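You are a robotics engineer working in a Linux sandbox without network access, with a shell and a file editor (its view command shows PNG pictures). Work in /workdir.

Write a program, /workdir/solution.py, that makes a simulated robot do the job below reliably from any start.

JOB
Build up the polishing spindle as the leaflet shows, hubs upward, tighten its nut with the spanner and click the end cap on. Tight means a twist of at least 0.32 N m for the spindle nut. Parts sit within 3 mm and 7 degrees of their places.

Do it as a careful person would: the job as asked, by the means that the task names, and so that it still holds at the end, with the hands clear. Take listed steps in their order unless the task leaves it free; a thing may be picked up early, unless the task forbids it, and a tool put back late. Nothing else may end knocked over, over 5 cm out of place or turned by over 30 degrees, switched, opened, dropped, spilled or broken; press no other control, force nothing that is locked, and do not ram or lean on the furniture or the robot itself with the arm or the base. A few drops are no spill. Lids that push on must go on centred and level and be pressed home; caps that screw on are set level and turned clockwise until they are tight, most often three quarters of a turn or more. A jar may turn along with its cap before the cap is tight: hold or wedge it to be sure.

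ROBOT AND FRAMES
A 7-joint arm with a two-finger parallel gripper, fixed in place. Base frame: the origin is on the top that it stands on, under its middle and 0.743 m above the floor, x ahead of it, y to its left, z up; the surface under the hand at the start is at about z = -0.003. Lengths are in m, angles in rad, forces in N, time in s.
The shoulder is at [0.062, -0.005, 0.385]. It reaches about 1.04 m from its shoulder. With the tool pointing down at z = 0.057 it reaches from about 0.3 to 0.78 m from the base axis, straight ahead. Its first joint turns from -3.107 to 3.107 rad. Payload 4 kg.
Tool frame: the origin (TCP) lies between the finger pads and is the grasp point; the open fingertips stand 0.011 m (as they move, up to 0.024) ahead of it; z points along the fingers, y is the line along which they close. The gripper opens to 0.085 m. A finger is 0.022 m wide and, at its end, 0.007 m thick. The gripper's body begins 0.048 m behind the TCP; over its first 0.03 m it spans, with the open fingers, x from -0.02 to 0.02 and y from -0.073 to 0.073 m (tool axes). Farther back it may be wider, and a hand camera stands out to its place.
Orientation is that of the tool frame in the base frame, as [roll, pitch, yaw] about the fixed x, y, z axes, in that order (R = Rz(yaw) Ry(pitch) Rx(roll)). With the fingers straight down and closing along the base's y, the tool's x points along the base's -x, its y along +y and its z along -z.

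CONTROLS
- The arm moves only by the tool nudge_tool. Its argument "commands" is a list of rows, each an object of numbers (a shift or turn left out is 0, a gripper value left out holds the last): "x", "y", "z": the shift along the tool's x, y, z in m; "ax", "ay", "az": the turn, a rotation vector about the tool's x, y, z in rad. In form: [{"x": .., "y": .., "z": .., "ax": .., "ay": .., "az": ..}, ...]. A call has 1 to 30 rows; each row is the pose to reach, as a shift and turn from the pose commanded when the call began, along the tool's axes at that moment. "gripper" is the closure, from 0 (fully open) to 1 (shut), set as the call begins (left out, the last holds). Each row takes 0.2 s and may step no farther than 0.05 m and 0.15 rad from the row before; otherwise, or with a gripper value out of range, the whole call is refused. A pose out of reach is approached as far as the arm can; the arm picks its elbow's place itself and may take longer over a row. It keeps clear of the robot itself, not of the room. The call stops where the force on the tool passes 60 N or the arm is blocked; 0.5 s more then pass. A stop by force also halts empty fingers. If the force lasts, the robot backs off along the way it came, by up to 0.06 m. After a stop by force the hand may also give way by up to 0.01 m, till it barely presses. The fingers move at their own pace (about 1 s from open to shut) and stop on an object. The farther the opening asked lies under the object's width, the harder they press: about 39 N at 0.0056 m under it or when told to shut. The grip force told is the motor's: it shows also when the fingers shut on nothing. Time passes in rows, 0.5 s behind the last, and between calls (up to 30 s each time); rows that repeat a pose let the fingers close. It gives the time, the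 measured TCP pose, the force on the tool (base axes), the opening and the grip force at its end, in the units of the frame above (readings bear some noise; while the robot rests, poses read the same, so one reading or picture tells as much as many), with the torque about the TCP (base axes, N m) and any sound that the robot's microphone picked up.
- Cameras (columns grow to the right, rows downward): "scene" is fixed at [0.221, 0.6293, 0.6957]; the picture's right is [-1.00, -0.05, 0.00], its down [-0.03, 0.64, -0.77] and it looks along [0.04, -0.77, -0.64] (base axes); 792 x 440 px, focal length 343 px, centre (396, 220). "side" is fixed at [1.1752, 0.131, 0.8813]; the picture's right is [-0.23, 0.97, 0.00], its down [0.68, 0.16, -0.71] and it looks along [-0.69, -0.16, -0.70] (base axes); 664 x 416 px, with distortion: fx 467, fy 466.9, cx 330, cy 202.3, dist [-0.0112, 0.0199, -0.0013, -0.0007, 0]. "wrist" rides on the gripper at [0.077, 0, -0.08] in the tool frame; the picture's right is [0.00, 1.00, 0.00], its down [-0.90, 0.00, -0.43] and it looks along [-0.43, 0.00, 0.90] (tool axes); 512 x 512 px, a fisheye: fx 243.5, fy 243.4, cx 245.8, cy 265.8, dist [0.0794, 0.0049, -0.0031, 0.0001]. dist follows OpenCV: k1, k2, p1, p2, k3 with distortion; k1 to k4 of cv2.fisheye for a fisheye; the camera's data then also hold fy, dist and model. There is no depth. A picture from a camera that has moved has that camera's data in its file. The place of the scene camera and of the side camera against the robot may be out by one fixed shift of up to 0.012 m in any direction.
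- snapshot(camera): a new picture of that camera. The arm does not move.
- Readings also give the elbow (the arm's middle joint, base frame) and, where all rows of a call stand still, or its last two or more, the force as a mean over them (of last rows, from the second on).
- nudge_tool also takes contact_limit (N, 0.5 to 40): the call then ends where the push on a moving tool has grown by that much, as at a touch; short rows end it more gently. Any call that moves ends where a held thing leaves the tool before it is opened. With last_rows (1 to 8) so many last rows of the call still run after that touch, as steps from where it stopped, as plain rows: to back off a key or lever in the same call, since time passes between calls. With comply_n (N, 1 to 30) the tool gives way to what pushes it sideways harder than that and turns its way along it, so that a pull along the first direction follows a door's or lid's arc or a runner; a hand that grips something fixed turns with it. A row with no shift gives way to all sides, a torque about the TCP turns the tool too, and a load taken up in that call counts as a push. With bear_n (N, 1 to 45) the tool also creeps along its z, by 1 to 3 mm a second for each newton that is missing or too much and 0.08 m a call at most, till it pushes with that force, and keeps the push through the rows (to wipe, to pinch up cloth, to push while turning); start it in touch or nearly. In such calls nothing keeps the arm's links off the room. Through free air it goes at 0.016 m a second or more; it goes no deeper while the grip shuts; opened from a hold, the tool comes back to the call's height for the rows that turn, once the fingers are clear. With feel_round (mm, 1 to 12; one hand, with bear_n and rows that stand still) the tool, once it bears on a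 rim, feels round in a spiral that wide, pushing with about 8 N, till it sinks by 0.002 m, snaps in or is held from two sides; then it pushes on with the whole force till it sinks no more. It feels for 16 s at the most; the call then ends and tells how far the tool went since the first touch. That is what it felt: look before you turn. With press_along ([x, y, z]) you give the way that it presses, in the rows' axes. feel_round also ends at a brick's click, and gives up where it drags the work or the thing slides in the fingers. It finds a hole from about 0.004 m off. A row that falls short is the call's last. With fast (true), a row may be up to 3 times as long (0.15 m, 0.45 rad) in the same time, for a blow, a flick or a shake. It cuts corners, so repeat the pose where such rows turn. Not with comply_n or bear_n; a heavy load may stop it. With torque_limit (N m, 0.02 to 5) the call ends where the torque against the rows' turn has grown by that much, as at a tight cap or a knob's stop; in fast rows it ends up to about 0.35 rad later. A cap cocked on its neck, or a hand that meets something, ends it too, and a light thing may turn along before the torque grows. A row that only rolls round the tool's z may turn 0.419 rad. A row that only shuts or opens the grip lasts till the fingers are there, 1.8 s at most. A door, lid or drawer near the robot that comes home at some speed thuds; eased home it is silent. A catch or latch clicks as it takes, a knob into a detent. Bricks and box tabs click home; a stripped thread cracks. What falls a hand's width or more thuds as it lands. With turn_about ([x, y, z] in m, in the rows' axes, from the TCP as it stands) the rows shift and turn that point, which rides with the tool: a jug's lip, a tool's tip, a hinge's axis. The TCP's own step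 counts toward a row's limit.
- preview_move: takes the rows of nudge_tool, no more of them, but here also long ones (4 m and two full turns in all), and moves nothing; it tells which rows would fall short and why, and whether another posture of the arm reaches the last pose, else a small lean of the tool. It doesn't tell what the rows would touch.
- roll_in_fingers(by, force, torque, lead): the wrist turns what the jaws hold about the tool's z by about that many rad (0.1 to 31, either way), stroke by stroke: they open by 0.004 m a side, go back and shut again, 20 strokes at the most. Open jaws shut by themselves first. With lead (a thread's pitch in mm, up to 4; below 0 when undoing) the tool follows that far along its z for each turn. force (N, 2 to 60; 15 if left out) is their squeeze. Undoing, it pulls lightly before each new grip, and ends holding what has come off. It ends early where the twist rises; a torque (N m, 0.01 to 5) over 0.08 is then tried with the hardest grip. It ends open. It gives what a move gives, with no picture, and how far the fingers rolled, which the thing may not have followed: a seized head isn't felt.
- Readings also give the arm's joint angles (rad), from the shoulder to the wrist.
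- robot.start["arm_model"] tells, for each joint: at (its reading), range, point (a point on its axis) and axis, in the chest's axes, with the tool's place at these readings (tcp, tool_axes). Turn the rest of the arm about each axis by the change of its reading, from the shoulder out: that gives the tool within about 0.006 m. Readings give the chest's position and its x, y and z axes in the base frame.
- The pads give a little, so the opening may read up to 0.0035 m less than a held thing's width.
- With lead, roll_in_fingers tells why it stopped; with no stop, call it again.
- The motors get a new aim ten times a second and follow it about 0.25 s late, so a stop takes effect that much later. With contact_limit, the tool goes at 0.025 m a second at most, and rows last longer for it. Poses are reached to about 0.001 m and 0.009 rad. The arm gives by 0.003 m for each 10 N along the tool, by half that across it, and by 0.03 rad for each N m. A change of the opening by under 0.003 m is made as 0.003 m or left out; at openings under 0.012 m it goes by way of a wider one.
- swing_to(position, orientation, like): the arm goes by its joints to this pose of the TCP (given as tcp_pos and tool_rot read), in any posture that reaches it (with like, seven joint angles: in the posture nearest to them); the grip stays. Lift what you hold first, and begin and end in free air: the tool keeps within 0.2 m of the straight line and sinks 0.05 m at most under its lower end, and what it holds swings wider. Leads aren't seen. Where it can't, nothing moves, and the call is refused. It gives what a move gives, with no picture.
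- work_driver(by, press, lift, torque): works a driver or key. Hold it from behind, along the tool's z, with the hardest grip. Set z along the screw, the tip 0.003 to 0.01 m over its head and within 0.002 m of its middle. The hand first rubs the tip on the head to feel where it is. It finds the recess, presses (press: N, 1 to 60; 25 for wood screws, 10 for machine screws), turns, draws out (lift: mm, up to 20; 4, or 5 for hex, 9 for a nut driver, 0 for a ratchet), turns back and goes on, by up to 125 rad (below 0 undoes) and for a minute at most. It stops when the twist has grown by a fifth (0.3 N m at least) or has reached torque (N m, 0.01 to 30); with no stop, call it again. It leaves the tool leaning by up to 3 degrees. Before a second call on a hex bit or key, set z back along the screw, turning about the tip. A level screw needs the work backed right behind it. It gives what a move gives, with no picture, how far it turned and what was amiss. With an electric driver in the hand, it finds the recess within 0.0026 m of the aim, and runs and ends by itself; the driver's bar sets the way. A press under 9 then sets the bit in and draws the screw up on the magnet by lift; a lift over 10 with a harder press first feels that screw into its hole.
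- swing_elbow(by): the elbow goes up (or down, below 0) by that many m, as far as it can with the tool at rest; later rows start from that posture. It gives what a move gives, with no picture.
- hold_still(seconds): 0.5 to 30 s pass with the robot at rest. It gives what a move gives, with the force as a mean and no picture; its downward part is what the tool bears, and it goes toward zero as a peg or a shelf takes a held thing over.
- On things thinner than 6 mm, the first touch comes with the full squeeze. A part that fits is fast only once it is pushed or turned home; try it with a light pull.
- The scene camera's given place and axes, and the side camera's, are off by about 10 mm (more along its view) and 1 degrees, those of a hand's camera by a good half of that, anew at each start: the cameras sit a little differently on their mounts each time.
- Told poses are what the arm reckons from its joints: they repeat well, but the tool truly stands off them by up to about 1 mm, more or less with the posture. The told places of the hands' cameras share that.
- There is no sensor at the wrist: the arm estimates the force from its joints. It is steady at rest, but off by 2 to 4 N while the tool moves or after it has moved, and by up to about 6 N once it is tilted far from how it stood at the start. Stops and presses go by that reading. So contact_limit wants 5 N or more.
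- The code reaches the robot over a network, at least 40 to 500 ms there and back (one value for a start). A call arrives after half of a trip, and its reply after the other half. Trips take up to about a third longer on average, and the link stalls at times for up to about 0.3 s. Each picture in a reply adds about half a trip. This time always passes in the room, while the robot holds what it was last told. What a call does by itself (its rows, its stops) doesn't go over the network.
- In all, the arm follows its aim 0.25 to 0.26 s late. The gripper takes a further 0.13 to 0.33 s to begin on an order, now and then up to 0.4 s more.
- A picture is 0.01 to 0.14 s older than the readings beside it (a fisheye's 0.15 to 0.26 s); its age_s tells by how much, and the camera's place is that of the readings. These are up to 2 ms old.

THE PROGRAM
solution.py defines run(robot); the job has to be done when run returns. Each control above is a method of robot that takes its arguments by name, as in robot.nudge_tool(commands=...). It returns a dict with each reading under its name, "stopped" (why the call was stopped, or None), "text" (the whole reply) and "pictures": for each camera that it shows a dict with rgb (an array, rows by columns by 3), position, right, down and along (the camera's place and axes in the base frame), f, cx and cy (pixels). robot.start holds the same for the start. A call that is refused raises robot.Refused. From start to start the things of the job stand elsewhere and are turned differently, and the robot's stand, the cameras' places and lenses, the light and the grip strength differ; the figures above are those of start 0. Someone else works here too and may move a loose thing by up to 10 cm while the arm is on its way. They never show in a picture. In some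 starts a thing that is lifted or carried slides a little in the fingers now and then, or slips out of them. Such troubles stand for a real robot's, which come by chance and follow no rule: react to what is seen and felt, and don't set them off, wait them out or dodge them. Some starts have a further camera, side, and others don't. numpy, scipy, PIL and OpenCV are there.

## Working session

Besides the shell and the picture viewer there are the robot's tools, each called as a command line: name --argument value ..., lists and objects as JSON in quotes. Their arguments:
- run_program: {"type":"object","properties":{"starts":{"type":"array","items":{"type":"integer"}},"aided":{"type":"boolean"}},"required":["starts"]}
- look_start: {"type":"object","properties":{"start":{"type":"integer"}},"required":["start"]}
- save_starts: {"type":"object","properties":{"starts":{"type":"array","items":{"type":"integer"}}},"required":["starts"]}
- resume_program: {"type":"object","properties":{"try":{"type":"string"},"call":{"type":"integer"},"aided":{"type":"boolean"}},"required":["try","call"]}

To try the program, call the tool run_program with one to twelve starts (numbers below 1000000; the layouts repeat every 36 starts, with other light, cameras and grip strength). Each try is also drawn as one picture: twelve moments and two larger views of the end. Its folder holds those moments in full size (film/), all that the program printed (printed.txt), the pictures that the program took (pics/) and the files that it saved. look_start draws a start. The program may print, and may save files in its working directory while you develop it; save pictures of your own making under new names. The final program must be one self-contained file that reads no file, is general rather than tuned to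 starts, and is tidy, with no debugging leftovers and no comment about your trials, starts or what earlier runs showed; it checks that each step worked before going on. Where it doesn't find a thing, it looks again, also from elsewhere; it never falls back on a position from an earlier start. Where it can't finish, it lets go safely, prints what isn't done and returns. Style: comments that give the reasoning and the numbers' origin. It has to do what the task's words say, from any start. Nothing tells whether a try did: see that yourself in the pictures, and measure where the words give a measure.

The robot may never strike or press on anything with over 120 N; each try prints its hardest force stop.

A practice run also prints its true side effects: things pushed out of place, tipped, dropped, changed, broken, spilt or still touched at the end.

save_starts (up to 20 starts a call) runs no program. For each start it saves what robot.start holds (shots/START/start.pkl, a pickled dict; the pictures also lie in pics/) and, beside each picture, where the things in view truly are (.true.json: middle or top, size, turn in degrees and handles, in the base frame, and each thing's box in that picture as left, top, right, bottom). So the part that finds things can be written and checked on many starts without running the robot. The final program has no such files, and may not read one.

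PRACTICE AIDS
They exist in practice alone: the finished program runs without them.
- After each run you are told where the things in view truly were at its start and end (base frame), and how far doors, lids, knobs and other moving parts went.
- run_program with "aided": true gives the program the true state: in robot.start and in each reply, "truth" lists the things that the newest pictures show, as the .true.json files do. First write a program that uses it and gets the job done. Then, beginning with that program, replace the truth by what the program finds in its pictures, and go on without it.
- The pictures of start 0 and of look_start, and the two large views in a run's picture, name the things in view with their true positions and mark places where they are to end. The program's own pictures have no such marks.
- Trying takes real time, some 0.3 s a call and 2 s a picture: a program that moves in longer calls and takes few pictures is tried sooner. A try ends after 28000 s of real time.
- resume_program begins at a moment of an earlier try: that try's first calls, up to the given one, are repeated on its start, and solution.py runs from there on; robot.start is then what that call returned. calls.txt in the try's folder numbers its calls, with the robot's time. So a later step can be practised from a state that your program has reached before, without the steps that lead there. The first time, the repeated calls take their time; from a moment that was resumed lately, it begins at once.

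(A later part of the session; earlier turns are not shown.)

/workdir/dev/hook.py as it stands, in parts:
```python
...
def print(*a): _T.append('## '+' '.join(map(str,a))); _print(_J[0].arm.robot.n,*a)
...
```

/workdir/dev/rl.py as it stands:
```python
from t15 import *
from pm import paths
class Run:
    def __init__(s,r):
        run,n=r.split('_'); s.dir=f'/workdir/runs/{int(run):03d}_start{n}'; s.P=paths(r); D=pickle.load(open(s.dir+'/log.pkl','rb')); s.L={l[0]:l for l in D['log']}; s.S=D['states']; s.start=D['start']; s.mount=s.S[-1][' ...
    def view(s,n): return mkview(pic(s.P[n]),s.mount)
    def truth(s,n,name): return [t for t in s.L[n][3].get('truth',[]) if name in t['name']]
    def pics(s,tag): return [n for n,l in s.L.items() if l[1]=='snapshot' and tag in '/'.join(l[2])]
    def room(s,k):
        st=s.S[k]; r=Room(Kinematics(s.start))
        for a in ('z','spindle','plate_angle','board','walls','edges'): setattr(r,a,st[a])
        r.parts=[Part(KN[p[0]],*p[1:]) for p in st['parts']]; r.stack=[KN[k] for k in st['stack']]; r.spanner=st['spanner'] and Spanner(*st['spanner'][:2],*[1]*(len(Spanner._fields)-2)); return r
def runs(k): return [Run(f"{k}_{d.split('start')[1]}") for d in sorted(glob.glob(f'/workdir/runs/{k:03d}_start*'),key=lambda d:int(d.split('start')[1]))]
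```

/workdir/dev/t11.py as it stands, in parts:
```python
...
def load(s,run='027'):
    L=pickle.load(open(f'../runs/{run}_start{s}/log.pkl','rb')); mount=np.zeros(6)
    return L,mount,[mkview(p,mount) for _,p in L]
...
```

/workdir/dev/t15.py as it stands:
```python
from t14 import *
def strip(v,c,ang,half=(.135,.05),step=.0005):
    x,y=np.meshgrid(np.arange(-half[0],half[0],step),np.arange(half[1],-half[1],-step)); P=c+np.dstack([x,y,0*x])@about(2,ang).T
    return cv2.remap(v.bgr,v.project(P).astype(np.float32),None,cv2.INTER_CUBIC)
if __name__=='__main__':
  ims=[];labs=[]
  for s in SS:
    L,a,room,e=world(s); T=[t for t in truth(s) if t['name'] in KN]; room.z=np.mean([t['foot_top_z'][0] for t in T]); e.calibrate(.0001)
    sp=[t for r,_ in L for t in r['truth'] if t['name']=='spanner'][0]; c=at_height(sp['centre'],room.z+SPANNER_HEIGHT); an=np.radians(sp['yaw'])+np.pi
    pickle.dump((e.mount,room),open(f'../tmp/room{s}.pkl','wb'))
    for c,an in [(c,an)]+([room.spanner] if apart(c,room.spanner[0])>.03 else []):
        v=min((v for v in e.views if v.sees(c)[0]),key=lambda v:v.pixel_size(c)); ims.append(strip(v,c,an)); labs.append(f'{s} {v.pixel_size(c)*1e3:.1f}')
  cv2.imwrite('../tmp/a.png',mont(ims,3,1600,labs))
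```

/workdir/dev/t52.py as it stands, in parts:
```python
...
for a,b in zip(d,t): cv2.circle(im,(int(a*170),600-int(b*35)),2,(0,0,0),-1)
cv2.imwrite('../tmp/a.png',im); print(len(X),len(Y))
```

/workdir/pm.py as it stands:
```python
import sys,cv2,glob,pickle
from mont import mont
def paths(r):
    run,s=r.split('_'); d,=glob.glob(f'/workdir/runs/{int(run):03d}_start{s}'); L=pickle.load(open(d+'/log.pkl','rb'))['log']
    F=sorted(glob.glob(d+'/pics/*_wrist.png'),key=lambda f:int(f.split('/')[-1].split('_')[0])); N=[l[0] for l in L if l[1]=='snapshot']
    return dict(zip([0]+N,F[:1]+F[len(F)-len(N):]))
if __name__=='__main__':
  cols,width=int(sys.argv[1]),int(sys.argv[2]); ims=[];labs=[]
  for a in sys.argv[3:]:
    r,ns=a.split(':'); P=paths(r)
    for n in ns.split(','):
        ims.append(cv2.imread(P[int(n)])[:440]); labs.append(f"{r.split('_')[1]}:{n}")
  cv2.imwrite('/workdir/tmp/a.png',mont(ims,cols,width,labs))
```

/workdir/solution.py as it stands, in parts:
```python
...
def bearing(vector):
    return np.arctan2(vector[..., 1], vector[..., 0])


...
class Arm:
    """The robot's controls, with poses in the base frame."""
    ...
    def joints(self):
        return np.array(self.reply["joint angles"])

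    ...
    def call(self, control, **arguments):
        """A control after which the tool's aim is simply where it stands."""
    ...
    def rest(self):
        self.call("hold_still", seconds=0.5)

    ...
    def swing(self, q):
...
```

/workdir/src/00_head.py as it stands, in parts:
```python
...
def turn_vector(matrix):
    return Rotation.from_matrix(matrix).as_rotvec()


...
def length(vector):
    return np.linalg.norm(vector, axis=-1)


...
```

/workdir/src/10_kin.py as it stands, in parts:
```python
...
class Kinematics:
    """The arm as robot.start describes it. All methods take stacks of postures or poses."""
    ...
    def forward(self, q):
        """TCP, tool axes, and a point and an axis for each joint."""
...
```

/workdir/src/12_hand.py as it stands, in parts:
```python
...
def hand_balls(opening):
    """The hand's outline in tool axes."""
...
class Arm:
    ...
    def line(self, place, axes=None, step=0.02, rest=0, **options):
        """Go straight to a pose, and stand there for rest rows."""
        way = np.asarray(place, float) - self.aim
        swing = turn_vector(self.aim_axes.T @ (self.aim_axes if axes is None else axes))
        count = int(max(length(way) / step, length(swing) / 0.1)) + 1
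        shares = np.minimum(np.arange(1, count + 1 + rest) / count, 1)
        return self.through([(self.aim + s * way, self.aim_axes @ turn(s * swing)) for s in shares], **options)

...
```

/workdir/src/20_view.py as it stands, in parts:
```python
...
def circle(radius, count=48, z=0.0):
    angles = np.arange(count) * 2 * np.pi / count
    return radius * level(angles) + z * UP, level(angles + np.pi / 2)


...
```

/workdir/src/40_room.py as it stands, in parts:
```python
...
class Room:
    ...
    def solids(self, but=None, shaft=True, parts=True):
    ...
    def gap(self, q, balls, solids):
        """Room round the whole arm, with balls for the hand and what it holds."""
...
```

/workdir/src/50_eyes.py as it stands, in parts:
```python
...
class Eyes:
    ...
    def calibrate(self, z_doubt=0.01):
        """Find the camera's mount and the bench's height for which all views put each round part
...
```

View /workdir/tmp/a.png

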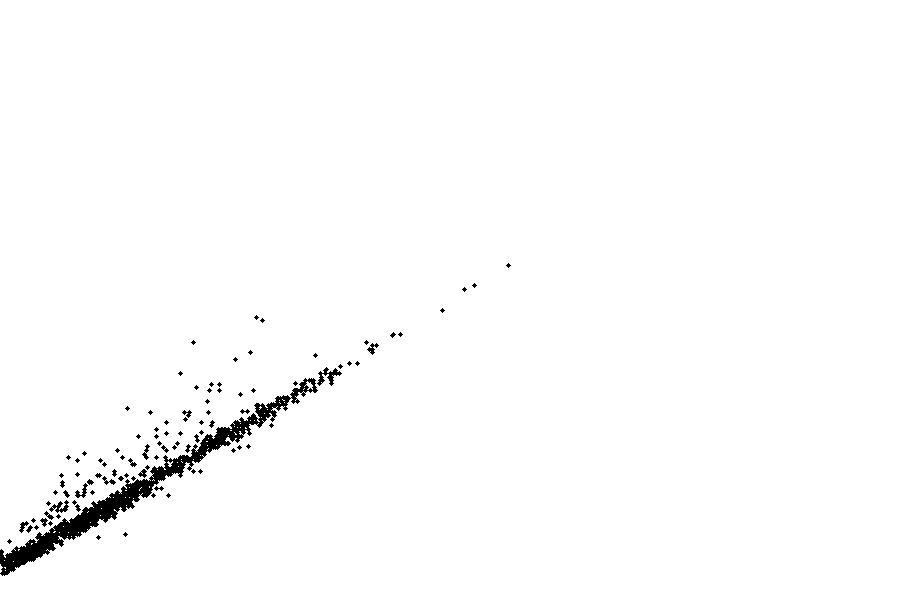

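```bash
cd /workdir/dev; cat > t53.py <<'E'
from rl import *
np.set_printoptions(suppress=True,precision=2,linewidth=220)
X=pickle.load(open('../tmp/sw.pkl','rb')); R={}
Y=[x for x in X if x[2]=='swing_to']
rows=[]
for x in Y:
    if x[0] not in R: R[x[0]]=Run(x[0])
    r=R[x[0]]; k=max([i for i,s in enumerate(r.S) if s['n']<x[1]],default=0); room=r.room(k)
    d=np.abs(x[6]-x[4]).max(); ex=x[3]-.85-2.85*d
    q=np.linspace(x[4],x[5],15); p=room.kin.forward(q)[0]
    g=room.gap(q,hand_balls(r.L[x[1]][3]['opening']),room.solids())
    rows.append((ex,x[0],x[1],d,length(p-np.linspace(p[0],p[-1],15)).max(),min(p[0,2],p[-1,2])-p[:,2].min(),g.min(),g.argmin(),x[4],x[5],length(p[0]-p[-1])))
rows.sort(key=lambda r:-r[0])
for r in rows[:28]: print('%.1f %s %d d%.2f dev%.3f sink%.3f gap%.3f@%d'%r[:8],r[8],r[9],'%.2f'%r[10])
print(np.histogram([r[0] for r in rows],np.arange(-1,3.6,.25))[0])
E
python t53.py
```

```text
3.3 37_22 395 d1.15 dev0.052 sink0.000 gap0.049@7 [ 0.93  0.82 -0.73  0.97 -1.89 -1.66 -0.  ] [ 0.72  0.85 -0.23  0.94 -1.19 -0.51  1.14] 0.34
3.0 37_19 449 d1.45 dev0.138 sink0.076 gap0.051@0 [ 0.73  0.67  0.02  1.64  0.77  1.41 -2.4 ] [ 0.76  0.63  0.01  1.74 -0.76  0.06 -0.86] 0.38
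2.9 37_22 459 d1.52 dev0.119 sink0.023 gap0.041@14 [ 0.94  0.81 -0.3   1.38 -1.6  -0.16  1.08] [ 1.66  1.09 -0.6   1.1  -2.7  -1.67 -0.24] 0.60
2.6 37_31 364 d1.07 dev0.061 sink0.000 gap0.050@0 [ 0.26  0.72 -0.33  1.5  -1.44  0.19  1.06] [-0.02  0.64  0.    1.43 -0.51  1.26  2.04] 0.33
2.5 37_19 907 d0.76 dev0.043 sink0.000 gap0.056@14 [-0.37  0.46 -0.56  1.71 -0.26  0.31  2.35] [-0.11  0.55 -0.38  1.5  -1.   -0.44  1.97] 0.23
2.1 37_22 396 d0.40 dev0.011 sink0.000 gap0.049@0 [ 0.72  0.86 -0.24  0.94 -1.18 -0.52  1.15] [ 0.65  0.87 -0.06  0.93 -0.94 -0.12  1.54] 0.05
2.1 37_19 908 d1.40 dev0.119 sink0.000 gap0.050@14 [-0.13  0.55 -0.42  1.5  -1.   -0.45  1.99] [ 0.39  0.71 -0.04  1.11 -2.37 -1.83  1.27] 0.31
2.0 35_19 57 d0.88 dev0.032 sink0.000 gap0.029@13 [ 0.12  1.09 -0.09  1.26 -1.64 -0.14  1.51] [ 0.45  0.51 -0.01  2.   -1.94 -1.03  0.76] 0.40
2.0 37_19 396 d1.49 dev0.109 sink0.000 gap0.069@14 [ 0.21  0.26 -0.13  1.76 -1.16 -0.45  1.8 ] [ 0.92  0.27  0.26  1.53 -2.57 -1.93  1.16] 0.38
2.0 37_19 906 d1.16 dev0.097 sink0.073 gap0.061@14 [-0.75  0.32 -0.79  2.04  0.82  1.47  2.96] [-0.35  0.45 -0.53  1.72 -0.3   0.31  2.37] 0.52
1.9 37_19 394 d0.44 dev0.014 sink0.000 gap0.070@14 [-0.27  0.26 -0.45  1.88 -0.5   0.36  2.32] [-0.03  0.26 -0.31  1.81 -0.91 -0.1   2.09] 0.15
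1.9 35_19 375 d0.51 dev0.015 sink0.000 gap0.053@0 [-0.32  0.61 -0.54  1.98 -1.42 -0.02  0.93] [-0.24  0.58 -0.35  1.83 -0.92  0.36  1.01] 0.04
1.8 35_20 543 d1.23 dev0.140 sink0.021 gap0.042@14 [ 1.21  0.78  0.41  1.46  1.6  -0.08 -0.92] [ 1.65  0.8   0.6   1.69  2.67 -1.33  0.17] 0.52
1.7 35_25 93 d1.30 dev0.064 sink0.000 gap0.049@3 [-0.28  0.95 -0.02  1.46 -1.75 -0.03  1.71] [ 0.6   0.38 -0.01  1.91 -2.22 -1.32  0.85] 0.44
1.6 37_22 397 d0.78 dev0.034 sink0.000 gap0.049@0 [ 0.65  0.87 -0.05  0.93 -0.87 -0.12  1.46] [ 0.52  0.89  0.27  0.91 -0.48  0.63  2.28] 0.27
1.6 35_19 374 d0.40 dev0.007 sink0.000 gap0.040@2 [-0.36  0.64 -0.68  2.08 -1.82 -0.3   0.91] [-0.31  0.61 -0.54  1.98 -1.45 -0.02  0.96] 0.10
1.6 37_19 393 d1.24 dev0.092 sink0.073 gap0.070@14 [-0.85  0.25 -0.76  2.07  0.58  1.6   2.97] [-0.23  0.26 -0.4   1.88 -0.52  0.36  2.34] 0.53
1.6 37_19 347 d0.34 dev0.008 sink0.000 gap0.063@14 [ 0.61  0.37  0.84  1.89  1.84 -0.28 -1.07] [ 0.47  0.4   0.67  1.82  1.47 -0.01 -0.73] 0.08
1.5 37_30 416 d0.58 dev0.021 sink0.000 gap0.049@0 [-0.8   0.83 -0.46  1.19 -1.95  0.25  1.21] [-0.86  0.81 -0.29  1.12 -1.6   0.84  1.63] 0.09
1.5 37_19 540 d0.96 dev0.065 sink0.000 gap0.026@0 [ 1.47  0.36  1.42  1.88 -0.31  0.87 -1.37] [ 0.85  0.34  0.7   2.12 -1.19 -0.11 -0.44] 0.13
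1.5 37_27 418 d0.90 dev0.019 sink0.000 gap0.049@0 [-0.01  0.75 -0.48  2.18 -1.21 -0.25  0.08] [-0.26  0.61 -0.37  2.32 -0.29  0.03  0.86] 0.11
1.5 35_20 362 d1.09 dev0.087 sink0.006 gap0.052@0 [ 1.12  0.63  0.28  1.66  1.25  0.26 -1.31] [ 0.74  0.52  0.    1.62  0.4   1.34 -2.4 ] 0.35
1.4 35_13 447 d1.30 dev0.085 sink0.025 gap0.059@6 [-0.67  0.22 -0.28  2.19 -1.55 -0.15  1.  ] [-0.27  0.38 -0.73  2.01 -2.84 -1.41 -0.06] 0.35
1.4 35_19 373 d0.46 dev0.012 sink0.000 gap0.036@9 [-0.42  0.67 -0.84  2.21 -2.28 -0.64  0.86] [-0.36  0.64 -0.67  2.08 -1.82 -0.3   0.92] 0.18
1.4 37_30 417 d1.10 dev0.040 sink0.000 gap0.049@0 [-0.87  0.81 -0.32  1.12 -1.59  0.83  1.62] [-0.96  0.76  0.03  0.99 -0.96  1.94  2.41] 0.31
1.4 37_19 395 d0.38 dev0.010 sink0.000 gap0.070@14 [ 0.04  0.26 -0.22  1.81 -0.81 -0.08  1.97] [ 0.22  0.26 -0.12  1.75 -1.16 -0.45  1.8 ] 0.09
1.4 35_13 407 d1.08 dev0.056 sink0.016 gap0.070@0 [ 0.04  0.27 -0.29  2.05 -2.95 -1.33  0.14] [-0.45  0.25 -0.15  2.09 -1.84 -0.31  0.93] 0.38
1.3 37_31 362 d0.74 dev0.036 sink0.000 gap0.049@0 [ 0.56  0.78 -0.54  1.56 -2.44 -0.73  0.28] [ 0.36  0.73 -0.35  1.51 -1.77 -0.03  0.89] 0.26
[  0   1  34 441 751 219  37  37  16  13   5   4   4   1   1   1   1   1]
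```

```bash
cd /workdir/dev; cat > t54.py <<'E'
from rl import *
np.set_printoptions(suppress=True,precision=3,linewidth=200)
r=Run('37_26'); room=r.room(1); kin=room.kin
a=np.array(r.L[315][3]['joint angles']); b=np.array(r.L[316][4]['like']); c=np.array(r.L[316][3]['joint angles'])
P,Rr,_,_=kin.forward(b[None])
for s in np.arange(.3,1.01,.1):
    g=a+(c-a)/s; p,R,_,_=kin.forward(g[None]); print(round(s,1),g,p-P,length(turn_vector(R[0].T@Rr[0])))
print(kin.range)
X=pickle.load(open('../tmp/sw.pkl','rb'))
for x in X:
    if 'stopped' in x[7]: print(x[0],x[1],round(x[3],1),np.abs(x[5]-x[4]).max().round(2),(x[6]-x[4])/(x[5]-x[4]),x[5]-x[4])
E
python t54.py; grep -i -h "refus" ../runs/037_*/calls.txt ../runs/037_*/printed.txt | head -5; grep -h -i "refus" ../runs/0[0-2]*/printed.txt | cut -c1-250 | sort | uniq -c | sort -rn | head
```

```text
0.3 [ 1.403  0.286  0.274  2.392  0.304  1.427 -4.601] [[-0.291 -0.223  0.119]] 2.626425339044824
0.4 [ 0.893  0.339  0.219  2.3    0.717  0.804 -3.631] [[-0.092 -0.165  0.025]] 1.7870505443694877
0.5 [ 0.588  0.371  0.186  2.245  0.965  0.431 -3.049] [[ 0.019 -0.152  0.01 ]] 1.185654864302669
0.6 [ 0.384  0.392  0.164  2.208  1.13   0.182 -2.661] [[ 0.078 -0.154  0.012]] 0.7669501865530258
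0.7 [ 0.239  0.408  0.148  2.182  1.248  0.004 -2.384] [[ 0.109 -0.161  0.017]] 0.4715541083211572
0.8 [ 0.13   0.419  0.136  2.162  1.337 -0.129 -2.176] [[ 0.126 -0.169  0.023]] 0.2731654197999067
0.9 [ 0.045  0.428  0.127  2.147  1.406 -0.233 -2.014] [[ 0.135 -0.176  0.028]] 0.19042638335313833
1.0 [-0.023  0.435  0.12   2.135  1.461 -0.316 -1.885] [[ 0.139 -0.182  0.033]] 0.23225266246978352
[[-3.054  3.054]
 [-2.199  2.199]
 [-3.054  3.054]
 [ 0.035  2.531]
 [-3.054  3.054]
 [-2.042  2.042]
 [-3.054  3.054]]
35_19 292 1.5 0.64 [ 0.132  0.073  0.225  0.134 -0.258  0.099  0.065] [-0.068 -0.64  -0.076 -0.067 -0.027 -0.425  0.613]
35_23 158 1.9 0.48 [0.913 0.757 2.092 1.086 0.743 0.695 0.814] [-0.151 -0.476 -0.018 -0.013 -0.348 -0.349  0.393]
37_19 966 1.9 0.74 [0.298 0.461 0.266 0.193 0.268 0.292 0.335] [ 0.667 -0.039  0.203 -0.083 -0.511 -0.736 -0.397]
37_22 329 1.8 0.58 [0.172 0.468 0.77  0.452 0.602 0.45  0.419] [ 0.023 -0.228 -0.031 -0.349  0.06   0.578  0.203]
37_22 398 3.0 0.99 [-5.176  0.742  1.159  0.829  0.683  0.726  0.863] [ 0.012 -0.081 -0.223  0.182  0.069  0.99   0.163]
37_26 316 3.7 1.18 [ 0.518  0.477 -1.784  0.444  0.433  0.65   1.008] [ 1.181 -0.134 -0.037  0.248 -1.146  1.15  -1.154]
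37_30 63 1.6 0.4 [ 0.212  0.407 -0.196  1.034  0.709  0.518  0.497] [ 0.005 -0.398  0.01   0.022  0.044  0.328  0.185]
37_30 224 1.4 0.45 [ 0.271  0.053  0.722  0.312 -0.342  0.177  0.249] [-0.125 -0.45  -0.032  0.186 -0.026 -0.186 -0.197]
37_32 426 3.5 1.02 [-3.521  1.245  0.617 -7.743  0.437  0.299  0.809] [-0.004  0.1   -0.209  0.02   1.019  0.982  0.602]
      1 Refused: a row must be an object with the names that the interface gives
```

```bash
cd /workdir; cat > dev/e12.py <<'E'

np.set_printoptions(suppress=True,precision=2,linewidth=200)
def run(robot):
    arm=Arm(robot); kin=arm.kin
    def direct(q):
        p,R,_,_=kin.forward(q[None]); arm.rest(); t=arm.reply['t']; a=arm.joints
        try:
            arm.call('swing_to',position=p[0].tolist(),like=q.tolist(),orientation=Rotation.from_matrix(R[0]).as_euler('xyz').tolist())
            print('  ex %.1f'%(arm.reply['t']-t-.85-2.85*np.abs(a-q).max()),'err',arm.joints-q,arm.reply['stopped'])
        except robot.Refused as e: print('  REF',e)
    pairs=[([-0.634,0.499,0.054,2.025,1.957,-1.063,-0.721],[0.547,0.365,0.017,2.273,0.811,0.087,-1.875]),
    ([0.93,0.82,-0.73,0.97,-1.89,-1.66,0],[0.72,0.85,-0.23,0.94,-1.19,-0.51,1.14]),
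    ([0.93,0.82,-0.73,0.97,-1.89,-1.66,0],[0.52,0.89,0.27,0.91,-0.48,0.63,2.28]),
    ([0.72,0.86,-0.24,0.94,-1.18,-0.52,1.15],[0.65,0.87,-0.06,0.93,-0.94,-0.12,1.54]),
    ([0.72,0.86,-0.24,0.94,-1.18,-0.52,1.15],[0.52,0.89,0.27,0.91,-0.48,0.63,2.28]),
    ([0.73,0.67,0.02,1.64,0.77,1.41,-2.4],[0.76,0.63,0.01,1.74,-0.76,0.06,-0.86]),
    ([0.26,0.72,-0.33,1.5,-1.44,0.19,1.06],[-0.02,0.64,0.,1.43,-0.51,1.26,2.04]),
    ([-0.32,0.61,-0.54,1.98,-1.42,-0.02,0.93],[-0.24,0.58,-0.35,1.83,-0.92,0.36,1.01]),
    ([-0.42,0.67,-0.84,2.21,-2.28,-0.64,0.86],[-0.24,0.58,-0.35,1.83,-0.92,0.36,1.01]),
    ([0.12,1.09,-0.09,1.26,-1.64,-0.14,1.51],[0.45,0.51,-0.01,2.,-1.94,-1.03,0.76])]
    for a,b in pairs:
        a,b=np.array(a,float),np.array(b,float)
        m=bearing(kin.forward(np.linspace(a,b,3))[0][1]); a[0]-=m; b[0]-=m
        while kin.forward(np.linspace(a,b,9))[0][:,2].min()<.5: a[1]-=.05; b[1]-=.05
        print(a,b)
        up=arm.joints.copy(); up[1]=.1; up[3]=1.0; up[2]=0; arm.swing(up); up[4:]=a[4:]; arm.swing(up)
        arm.swing(a); direct(b)
E
cat src/0*.py src/1*.py dev/e12.py > solution.py
```

```text
(no output)
```

run_program --starts '[26]' --aided true

```text
start 26: the program ran to its end; ended at 174 s after 60 calls; force stops 0; side effects: none; picture: runs/038_start26/film.png
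truly, at the start (base frame, m): shaft collar middle [0.883, 0.062, 0.002], turned -91.0 degrees; flange middle [0.403, 0.102, 0.0], turned 164.0 degrees; felt wheel middle [0.824, -0.079, 0.01], turned 118.0 degrees; flange middle [0.512, 0.131, 0.0], turned 36.0 degrees; spacer middle [0.718, 0.108, 0.005], turned -29.0 degrees; flange middle [0.628, 0.11, 0.0], turned -25.0 degrees; brush wheel middle [0.581, -0.113, 0.01], turned -106.0 degrees; flange middle [0.344, 0.187, 0.0], turned 160.0 degrees; spacer middle [0.38, -0.027, 0.005], turned -115.0 degrees; flange middle [0.807, 0.093, 0.0], turned 66.0 degrees; mop wheel middle [0.343, -0.192, 0.01], turned -110.0 degrees; flange middle [0.7, -0.046, 0.0], turned 83.0 degrees; thrust washer middle [0.253, 0.126, 0.0], turned -157.0 degrees; spindle nut middle [0.323, 0.013, 0.0], turned -23.0 degrees; end cap middle [0.461, -0.044, 0.005], turned 29.0 degrees
truly, at the end (base frame, m): shaft collar middle [0.883, 0.062, 0.002], turned -91.0 degrees; flange middle [0.403, 0.102, 0.0], turned 164.0 degrees; felt wheel middle [0.824, -0.079, 0.01], turned 118.0 degrees; flange middle [0.512, 0.131, 0.0], turned 36.0 degrees; spacer middle [0.718, 0.108, 0.005], turned -29.0 degrees; flange middle [0.628, 0.11, 0.0], turned -25.0 degrees; brush wheel middle [0.581, -0.113, 0.01], turned -106.0 degrees; flange middle [0.344, 0.187, 0.0], turned 160.0 degrees; spacer middle [0.38, -0.027, 0.005], turned -115.0 degrees; flange middle [0.807, 0.093, 0.0], turned 66.0 degrees; mop wheel middle [0.343, -0.192, 0.01], turned -110.0 degrees; flange middle [0.7, -0.046, 0.0], turned 83.0 degrees; thrust washer middle [0.253, 0.126, 0.0], turned -157.0 degrees; spindle nut middle [0.323, 0.013, 0.0], turned -23.0 degrees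; end cap middle [0.461, -0.044, 0.005], turned 29.0 degrees
[-0.81 -0.15  0.05  2.02  1.96 -1.06 -0.72] [ 0.37 -0.28  0.02  2.27  0.81  0.09 -1.88]
  ex 0.1 err [ 0.01 -0.    0.01  0.    0.02  0.   -0.02] None
[ 0.24  0.67 -0.73  0.97 -1.89 -1.66  0.  ] [ 0.03  0.7  -0.23  0.94 -1.19 -0.51  1.14]
  ex 0.2 err [ 0.01 -0.    0.02 -0.   -0.02  0.01 -0.  ] None
[ 0.28  0.62 -0.73  0.97 -1.89 -1.66  0.  ] [-0.13  0.69  0.27  0.91 -0.48  0.63  2.28]
  ex 1.2 err [ 0.01 -0.    0.01  0.01 -0.01 -0.01  0.  ] None
[ 0.09  0.86 -0.24  0.94 -1.18 -0.52  1.15] [ 0.02  0.87 -0.06  0.93 -0.94 -0.12  1.54]
  ex -0.1 err [ 0.   -0.    0.01  0.    0.05  0.   -0.06] None
[ 0.13  0.66 -0.24  0.94 -1.18 -0.52  1.15] [-0.07  0.69  0.27  0.91 -0.48  0.63  2.28]
  ex 0.7 err [-0.02 -0.   -0.05  0.    0.04 -0.01 -0.02] None
[ 0.07  0.02  0.02  1.64  0.77  1.41 -2.4 ] [ 0.1  -0.02  0.01  1.74 -0.76  0.06 -0.86]
  ex -0.0 err [-0.05  0.   -0.05 -0.    0.    0.01 -0.01] None
[-0.21  0.27 -0.33  1.5  -1.44  0.19  1.06] [-0.49  0.19  0.    1.43 -0.51  1.26  2.04]
  ex 0.2 err [-0.05  0.   -0.06 -0.    0.01 -0.01 -0.01] None
[-0.53  0.11 -0.54  1.98 -1.42 -0.02  0.93] [-0.45  0.08 -0.35  1.83 -0.92  0.36  1.01]
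  ex 0.0 err [-0.04  0.   -0.05 -0.    0.01  0.   -0.  ] None
[-0.6  -0.38 -0.84  2.21 -2.28 -0.64  0.86] [-0.42 -0.47 -0.35  1.83 -0.92  0.36  1.01]
  REF it found no way there; nothing moved
[ 0.05  0.59 -0.09  1.26 -1.64 -0.14  1.51] [ 0.38  0.01 -0.01  2.   -1.94 -1.03  0.76]
  ex 0.7 err [-0.08  0.   -0.08  0.    0.    0.   -0.  ] None
```

```bash
cd /workdir/dev; cat > t55.py <<'E'
from rl import *
np.set_printoptions(suppress=True,precision=3,linewidth=200)
X=pickle.load(open('../tmp/sw.pkl','rb'))
for x in X:
    if (x[0],x[1]) in (('37_32',426),('37_26',316)):
        r=Run(x[0]); k=max([i for i,s in enumerate(r.S) if s['n']<x[1]]); room=r.room(k); kin=room.kin
        a,b,c=x[4:7]; print(x[0],a,b,c,sep='\n')
        q=np.linspace(a,b,11); p,R,_,_=kin.forward(q); pc,Rc,_,_=kin.forward(c[None])
        print(np.c_[p,room.gap(q,hand_balls(.085 if x[0]=='37_26' else .02),room.solids()),length(turn_vector(R.transpose(0,2,1)@Rc[0])),R[:,:,2]]); print(pc,Rc[0,:,2],room.spindle)
        w=turn_vector(R[0].T@R[-1]); print(w,turn_vector(R[0].T@Rc[0]))
E
python t55.py; ls ../runs/037_start26/film
```

```text
37_26
[-0.634  0.499  0.054  2.025  1.957 -1.063 -0.721]
[ 0.547  0.365  0.017  2.273  0.811  0.087 -1.875]
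[-0.023  0.435  0.12   2.135  1.461 -0.316 -1.885]
[[ 0.518 -0.05   0.31   0.058  1.25   0.511  0.608 -0.608]
 [ 0.547 -0.02   0.306  0.058  1.127  0.538  0.569 -0.622]
 [ 0.567  0.011  0.302  0.053  0.998  0.56   0.53  -0.637]
 [ 0.58   0.042  0.296  0.05   0.863  0.574  0.49  -0.656]
 [ 0.585  0.073  0.29   0.045  0.723  0.58   0.45  -0.679]
 [ 0.581  0.103  0.281  0.042  0.58   0.576  0.408 -0.708]
 [ 0.569  0.131  0.271  0.057  0.436  0.563  0.365 -0.742]
 [ 0.549  0.155  0.26   0.063  0.295  0.539  0.319 -0.78 ]
 [ 0.521  0.176  0.248  0.064  0.172  0.504  0.27  -0.82 ]
 [ 0.486  0.193  0.236  0.064  0.137  0.459  0.217 -0.861]
 [ 0.445  0.204  0.224  0.065  0.232  0.405  0.158 -0.901]]
[[0.584 0.022 0.256]] [ 0.576  0.195 -0.794] [ 0.556 -0.006 -0.005]
[-0.522 -0.289  1.291] [-0.479 -0.099  1.15 ]
37_32
[ 1.182  0.674  0.002  1.395 -2.63  -1.372  0.932]
[ 1.178  0.774 -0.207  1.415 -1.611 -0.39   1.534]
[ 1.196  0.798 -0.127  1.243 -2.185 -1.079  1.419]
[[ 0.374  0.375  0.302  0.051  0.884  0.356 -0.4   -0.845]
 [ 0.4    0.405  0.3    0.051  0.721  0.457 -0.315 -0.832]
 [ 0.422  0.438  0.301  0.05   0.555  0.543 -0.218 -0.811]
 [ 0.437  0.475  0.304  0.05   0.39   0.611 -0.11  -0.784]
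 [ 0.446  0.513  0.308  0.05   0.238  0.657  0.005 -0.753]
 [ 0.448  0.553  0.313  0.05   0.16   0.682  0.124 -0.721]
 [ 0.443  0.593  0.318  0.05   0.25   0.683  0.244 -0.688]
 [ 0.431  0.632  0.322  0.05   0.413  0.662  0.361 -0.657]
 [ 0.411  0.669  0.326  0.049  0.593  0.618  0.471 -0.629]
 [ 0.386  0.702  0.328  0.049  0.779  0.554  0.571 -0.606]
 [ 0.354  0.731  0.328  0.049  0.969  0.471  0.657 -0.589]]
[[0.448 0.553 0.314]] [ 0.685  0.001 -0.729] [ 0.484  0.274 -0.007]
[ 1.233  0.285 -1.342] [ 0.518  0.183 -0.693]
00_0s.png
01_36s.png
02_100s.png
03_140s.png
04_179s.png
05_248s.png
06_314s.png
07_445s.png
08_549s.png
09_686s.png
10_1014s.png
11_1074s.png
```

```bash
cd /workdir; cat > dev/e12.py <<'E'

np.set_printoptions(suppress=True,precision=2,linewidth=200)
def run(robot):
    arm=Arm(robot); kin=arm.kin
    def direct(q):
        p,R,_,_=kin.forward(q[None]); arm.rest(); t=arm.reply['t']; a=arm.joints
        try:
            arm.call('swing_to',position=p[0].tolist(),like=q.tolist(),orientation=Rotation.from_matrix(R[0]).as_euler('xyz').tolist())
            print('  ex %.1f'%(arm.reply['t']-t-.85-2.85*np.abs(a-q).max()),'err',arm.joints-q,arm.reply['stopped'])
        except robot.Refused as e: print('  REF',e)
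    A,B=np.array([[-0.634,0.499,0.054,2.025,1.957,-1.063,-0.721],[0.547,0.365,0.017,2.273,0.811,0.087,-1.875]])
    up=arm.joints.copy(); up[1]=.1; up[3]=1.0; up[2]=0; arm.swing(up); up[4:]=A[4:]; arm.swing(up)
    for d1,d2 in ((0,-.4),(0,-.3),(0,-.2),(0,-.12),(.6,-.12),(.6,0),(.5,0),(.4,0)):
        a,b=A.copy(),B.copy(); a[:2]+=[d1,d2]; b[:2]+=[d1,d2]
        print(d1,d2); direct(a); direct(b); direct(a)
    A,B=np.array([[0.93,0.82,-0.73,0.97,-1.89,-1.66,0],[0.72,0.85,-0.23,0.94,-1.19,-0.51,1.14]])
    up=arm.joints.copy(); up[1]=.1; up[3]=1.0; up[2]=0; arm.swing(up); up[4:]=A[4:]; arm.swing(up)
    for d1,d2 in ((0,0),(-.3,0),(-.6,0),(-.6,.1)):
        a,b=A.copy(),B.copy(); a[:2]+=[d1,d2]; b[:2]+=[d1,d2]
        print(d1,d2); direct(a); direct(b); direct(a)
E
cat src/0*.py src/1*.py dev/e12.py > solution.py
```

```text
(no output)
```

run_program --starts '[26]' --aided true

```text
start 26: the program ran to its end; ended at 201 s after 78 calls; force stops 0; side effects: none; picture: runs/039_start26/film.png
truly, at the start (base frame, m): shaft collar middle [0.883, 0.062, 0.002], turned -91.0 degrees; flange middle [0.403, 0.102, 0.0], turned 164.0 degrees; felt wheel middle [0.824, -0.079, 0.01], turned 118.0 degrees; flange middle [0.512, 0.131, 0.0], turned 36.0 degrees; spacer middle [0.718, 0.108, 0.005], turned -29.0 degrees; flange middle [0.628, 0.11, 0.0], turned -25.0 degrees; brush wheel middle [0.581, -0.113, 0.01], turned -106.0 degrees; flange middle [0.344, 0.187, 0.0], turned 160.0 degrees; spacer middle [0.38, -0.027, 0.005], turned -115.0 degrees; flange middle [0.807, 0.093, 0.0], turned 66.0 degrees; mop wheel middle [0.343, -0.192, 0.01], turned -110.0 degrees; flange middle [0.7, -0.046, 0.0], turned 83.0 degrees; thrust washer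 middle [0.253, 0.126, 0.0], turned -157.0 degrees; spindle nut middle [0.323, 0.013, 0.0], turned -23.0 degrees; end cap middle [0.461, -0.044, 0.005], turned 29.0 degrees
truly, at the end (base frame, m): shaft collar middle [0.883, 0.062, 0.002], turned -91.0 degrees; flange middle [0.403, 0.102, 0.0], turned 164.0 degrees; felt wheel middle [0.824, -0.079, 0.01], turned 118.0 degrees; flange middle [0.512, 0.131, 0.0], turned 36.0 degrees; spacer middle [0.718, 0.108, 0.005], turned -29.0 degrees; flange middle [0.628, 0.11, 0.0], turned -25.0 degrees; brush wheel middle [0.581, -0.113, 0.01], turned -106.0 degrees; flange middle [0.344, 0.187, 0.0], turned 160.0 degrees; spacer middle [0.38, -0.027, 0.005], turned -115.0 degrees; flange middle [0.807, 0.093, 0.0], turned 66.0 degrees; mop wheel middle [0.343, -0.192, 0.01], turned -110.0 degrees; flange middle [0.7, -0.046, 0.0], turned 83.0 degrees; thrust washer middle [0.253, 0.126, 0.0], turned -157.0 degrees; spindle nut middle [0.323, 0.013, 0.0], turned -23.0 degrees; end cap middle [0.461, -0.044, 0.005], turned 29.0 degrees
0 -0.4
  ex -0.4 err [ 0.07 -0.    0.08  0.   -0.   -0.01  0.01] None
  ex 0.9 err [-0.25  0.   -0.25 -0.   -0.02 -0.    0.01] None
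  ex 0.6 err [ 0.06  0.    0.07  0.    0.   -0.01 -0.  ] None
0 -0.3
  ex -0.1 err [ 0.01  0.    0.02  0.   -0.   -0.01  0.  ] None
  ex 0.4 err [-0.03  0.   -0.04 -0.    0.03  0.01 -0.04] None
  ex 0.7 err [ 0.04 -0.    0.04  0.   -0.01 -0.01  0.  ] None
0 -0.2
  ex -0.0 err [ 0.03 -0.    0.04  0.   -0.01 -0.01  0.01] None
  ex 0.4 err [ 0.07 -0.    0.08  0.01 -0.09 -0.02  0.09] None
  ex 1.0 err [ 0.02 -0.    0.02  0.   -0.01 -0.    0.01] None
0 -0.12
  ex 0.0 err [ 0.02 -0.    0.02  0.   -0.01 -0.01  0.01] None
  ex 0.1 err [ 0.08 -0.    0.09  0.01 -0.13 -0.02  0.13] None
  ex 1.1 err [ 0.03  0.    0.04 -0.   -0.   -0.01  0.  ] None
0.6 -0.12
  ex -0.3 err [-0.02  0.   -0.02  0.    0.    0.   -0.  ] None
  ex 0.5 err [ 0.03 -0.    0.03  0.   -0.08 -0.    0.08] None
  ex 0.9 err [ 0.01 -0.    0.01  0.   -0.01  0.    0.01] None
0.6 0
  ex 0.0 err [ 0.01  0.    0.01  0.   -0.01 -0.    0.01] None
  ex 0.3 err [ 0.03 -0.    0.04  0.   -0.03 -0.01  0.02] None
  ex 0.1 err [-0.01  0.   -0.01  0.    0.    0.01 -0.  ] None
0.5 0
  ex -0.0 err [ 0.02 -0.    0.03  0.   -0.01 -0.01  0.  ] None
  ex 1.2 err [-0.03  0.   -0.04 -0.    0.09  0.01 -0.08] None
  ex 0.1 err [ 0.02 -0.    0.02  0.   -0.01 -0.01  0.  ] None
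0.4 0
  ex -0.1 err [ 0.    0.    0.   -0.    0.   -0.   -0.01] None
  ex 0.4 err [ 0.01  0.    0.02 -0.   -0.1  -0.    0.1 ] None
  ex 0.0 err [-0.01  0.   -0.    0.   -0.01 -0.    0.01] None
0 0
  ex -0.4 err [ 0.01 -0.01  0.04  0.   -0.03  0.02  0.  ] None
  ex 0.0 err [-0.01  0.   -0.02 -0.    0.01 -0.01  0.  ] None
  ex -0.0 err [ 0.01 -0.01  0.03  0.01 -0.02  0.02 -0.  ] None
-0.3 0
  ex 0.8 err [ 0.01 -0.    0.02 -0.   -0.01  0.    0.01] None
  ex 0.7 err [ 0.    0.    0.01  0.01  0.01 -0.   -0.02] None
  ex -0.0 err [ 0.01 -0.01  0.03  0.   -0.03  0.02  0.01] None
-0.6 0
  ex -0.1 err [ 0.01 -0.01  0.03  0.01 -0.02  0.02  0.01] None
  ex 0.2 err [-0.    0.   -0.    0.    0.01 -0.   -0.01] None
  ex 0.1 err [ 0.01 -0.01  0.04  0.   -0.03  0.01  0.01] None
-0.6 0.1
  ex -0.2 err [ 0.01 -0.    0.02  0.   -0.01  0.01  0.  ] None
  ex -0.0 err [-0.01  0.   -0.03 -0.    0.01 -0.01  0.01] None
  ex 0.2 err [ 0.   -0.01  0.02  0.01 -0.01  0.01 -0.  ] None
```

```bash
cd /workdir/dev; cat > t56.py <<'E'
from rl import *
np.set_printoptions(suppress=True,precision=2,linewidth=220)
X=pickle.load(open('../tmp/sw.pkl','rb'))
Y=[x for x in X if x[2]=='swing_to' and 'stopped' not in x[7]]
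ex=np.array([x[3]-2.85*np.abs(x[6]-x[4]).max() for x in Y]); nm=np.array([x[0] for x in Y])
for n in set(nm): ex[nm==n]-=np.median(ex[nm==n])
ims=[]
for i,j in ((4,5),(6,5),(4,6),(2,3)):
    im=np.full((500,640,3),255,np.uint8)
    for bad in (0,1):
        for x,e in zip(Y,ex):
            if (e>.55)==bad: cv2.line(im,*[(int(320+100*q[i]),int(250-80*q[j])) for q in (x[4],x[6])],(0,0,255) if bad else (190,190,190),1)
    cv2.putText(im,f'q{i+1} x, q{j+1} y',(5,20),0,.6,(0,0,0)); cv2.drawMarker(im,(320,250),(0,0,0)); ims.append(im)
cv2.imwrite('../tmp/a.png',np.vstack([np.hstack(ims[:2]),np.hstack(ims[2:])])); print((ex>.55).mean())
m=np.array([np.abs(np.linspace(x[4][5],x[6][5],20)).min() for x in Y])
for lo,hi in ((0,.1),(.1,.2),(.2,.3),(.3,.5),(.5,.8),(.8,3)): s=(m>=lo)&(m<hi); print(lo,s.sum(),(ex[s]>.55).mean())
E
python t56.py
```

```text
0.06461932181701856
0 287 0.14982578397212543
0.1 56 0.14285714285714285
0.2 49 0.12244897959183673
0.3 109 0.11009174311926606
0.5 167 0.03592814371257485
0.8 895 0.02905027932960894
```

View /workdir/tmp/a.png

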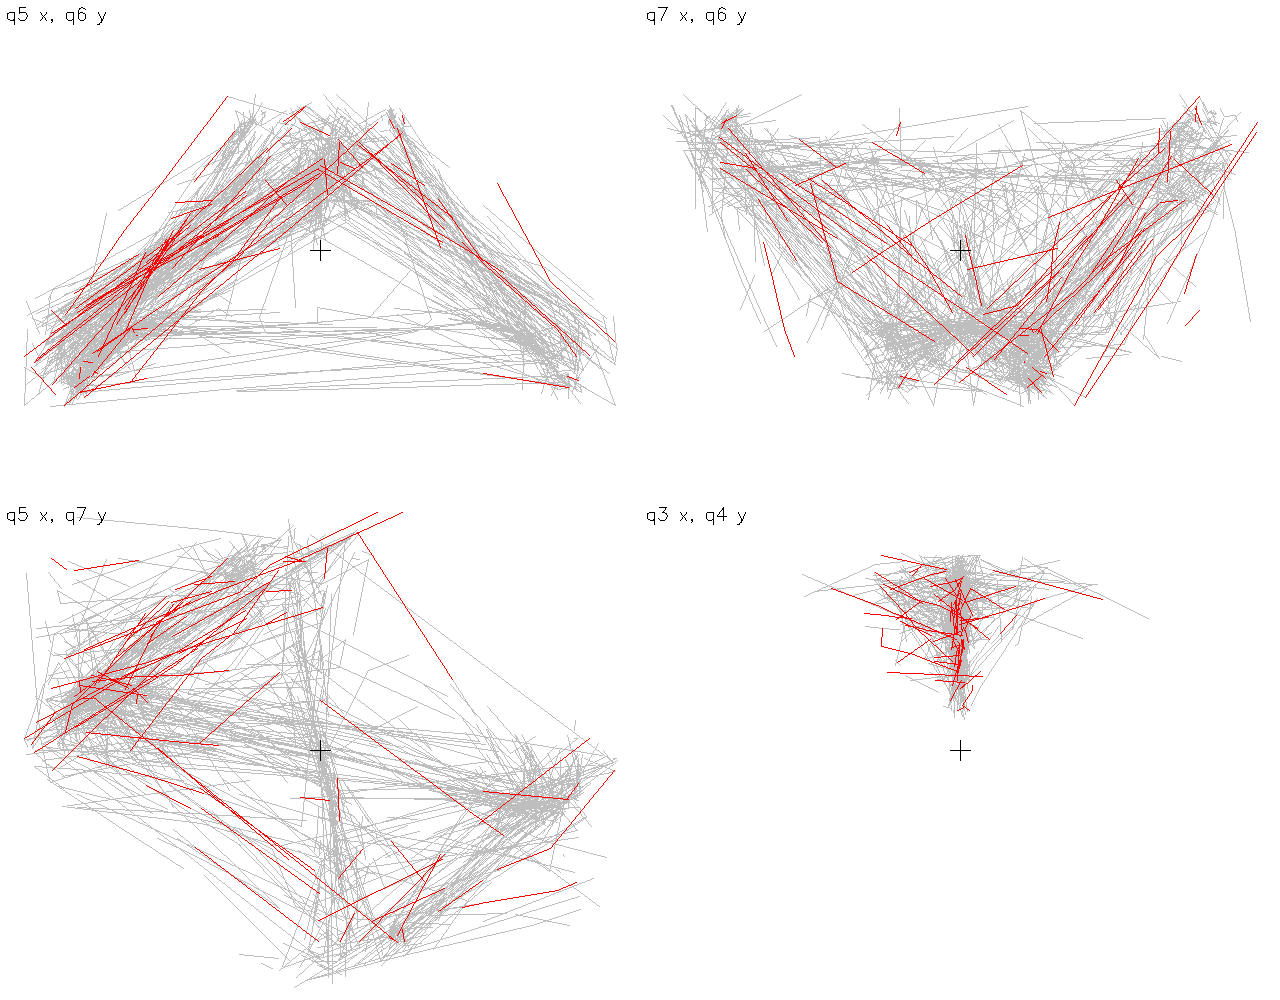

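```bash
cd /workdir/dev; cat > t57.py <<'E'
from rl import *
np.set_printoptions(suppress=True,precision=3,linewidth=220)
X=pickle.load(open('../tmp/sw.pkl','rb')); kin=Kinematics(Run('37_26').start)
Y=[x for x in X if x[2]=='swing_to' and 'stopped' not in x[7]]
ex=np.array([x[3]-2.85*np.abs(x[6]-x[4]).max() for x in Y]); nm=np.array([x[0] for x in Y])
for n in set(nm): ex[nm==n]-=np.median(ex[nm==n])
def sv(a,b,w):
    tcp,_,P,A=kin.forward(np.linspace(a,b,25)); J=np.dstack([np.cross(A,tcp[:,None]-P),w*A]); s=np.linalg.svd(J,compute_uv=False); return s[:,-1].min(),s.prod(1).min()/w**3
ims=[]
for w,k,sc in ((1,0,2500),(.3,0,4000),(1,1,3000)):
    m=np.array([sv(x[4],x[5],w)[k] for x in Y]); im=np.full((400,640,3),255,np.uint8)
    for a,e in zip(m,ex): cv2.circle(im,(int(a*sc),int(320-e*90)),2,(0,0,0),-1)
    for g in np.arange(0,.3,.02): cv2.line(im,(int(g*sc),390),(int(g*sc),400),(0,0,255))
    ims.append(im); print([sv(x[4],x[5],w)[k] for x in X if (x[0],x[1]) in (('37_32',426),('37_26',316))])
cv2.imwrite('../tmp/a.png',np.hstack(ims))
E
python t57.py
```

```text
[np.float64(0.04210395583419918), np.float64(0.0744281793048815)]
[np.float64(0.023604948502979655), np.float64(0.039015070223352454)]
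[np.float64(0.010635674227236004), np.float64(0.0373735850074245)]
```

View /workdir/tmp/a.png

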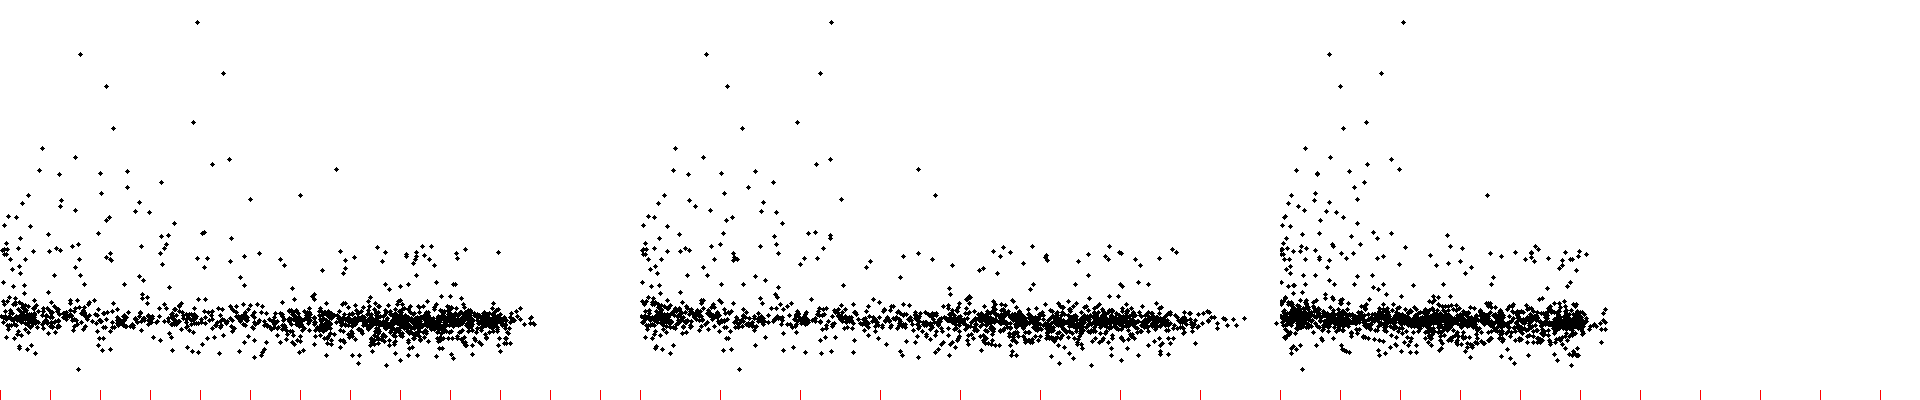

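```bash
cd /workdir; python - <<'E'
import pickle,glob
for d in sorted(glob.glob('runs/037_*')):
    L=pickle.load(open(d+'/log.pkl','rb'))
    z=L['states'][-1]['z']
    out=[]
    for i,l in enumerate(L['log']):
        if l[1]=='roll_in_fingers':
            if not out: out.append('z0 %.1f'%((L['log'][i-1][3]['tcp_pos'][2]-z)*1e3))
            out.append('%.1f/%d/%.1f%s'%(l[3].get('fingers rolled'),l[3]['strokes'],(l[3]['tcp_pos'][2]-z)*1e3,'S' if l[3]['stopped'] else ''))
        if out and l[1]=='snapshot':
            t=[(t['yaw'],round((t['centre'][2]-z)*1e3)) for t in l[3]['truth'] if t['name']=='spindle nut']
            if t and t[0]!=out[-1]: out.append(t[0])
    print(d[5:],*out)
E
grep -h "top_of_stack ('spindle nut" runs/037_*/trace.txt | cut -c1-60; grep -c "calibrate.*None" runs/03[057]_*/trace.txt | grep -v ":1"
```

```text
037_start19 z0 256.8 16.8/6/252.1 12.6/5/248.1 0.6/2/247.7S (-37.0, 231) (-83.0, 231) (-137.0, 231) (-176.0, 231) (118.0, 230) (71.0, 230) (61.0, 230) (21.0, 230) (13.0, 230) (7.0, 230) (-1.0, 230) (-38.0, 229) (-71.0, 229) (-88.0, 229)
037_start22 z0 259.4 16.9/6/254.5 12.6/5/251.4 7.4/5/248.9S (-37.0, 229) (-60.0, 229)
037_start26 z0 259.4 15.9/6/254.2 15.9/6/250.0 5.4/4/248.4S (-138.0, 229) (-160.0, 229)
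037_start27 z0 259.8 15.0/6/254.6 15.7/6/250.5 6.5/5/248.9S (33.0, 229) (10.0, 229)
037_start28 z0 259.5 14.3/6/255.7 15.7/6/251.0 6.9/5/249.0S (163.0, 229) (140.0, 228)
037_start29 z0 259.4 14.8/6/254.5 15.7/6/248.7 6.4/6/247.8S (88.0, 229) (61.0, 229)
037_start3 z0 258.9 18.0/6/254.4 15.7/6/250.5 3.4/4/249.3S (-137.0, 229) (-160.0, 229)
037_start30 z0 259.3 16.2/6/254.5 15.7/6/249.0 5.2/4/248.2S (-88.0, 229) (-110.0, 229)
037_start31 z0 259.4 16.1/6/254.5 15.7/6/250.9 5.2/4/249.6S (142.0, 228) (120.0, 228)
037_start32 z0 259.4 17.1/6/255.2 15.7/6/251.4 4.3/4/250.4S (-38.0, 229) (-60.0, 229)
037_start33 z0 258.9 17.8/6/254.4 15.7/6/250.8 3.4/4/250.4S (-167.0, 229) (170.0, 229)
037_start34
# top_of_stack ('spindle nut', np.float64(0.0013122662869979
# top_of_stack ('spindle nut', np.float64(-0.000961526832051
# top_of_stack ('spindle nut', np.float64(-0.001558797717166
# top_of_stack ('spindle nut', np.float64(0.0005333286480277
# top_of_stack ('spindle nut', np.float64(-0.001273125091448
# top_of_stack ('spindle nut', np.float64(-0.000389373863931
# top_of_stack ('spindle nut', np.float64(-0.009439506909622
# top_of_stack ('spindle nut', np.float64(-0.000342957172014
# top_of_stack ('spindle nut', np.float64(-0.000924581812798
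# top_of_stack ('spindle nut', np.float64(-0.000423316073557
# top_of_stack ('spindle nut', np.float64(-0.000492151977328
runs/030_start11/trace.txt:3
runs/035_start24/trace.txt:3
runs/037_start34/trace.txt:6
```

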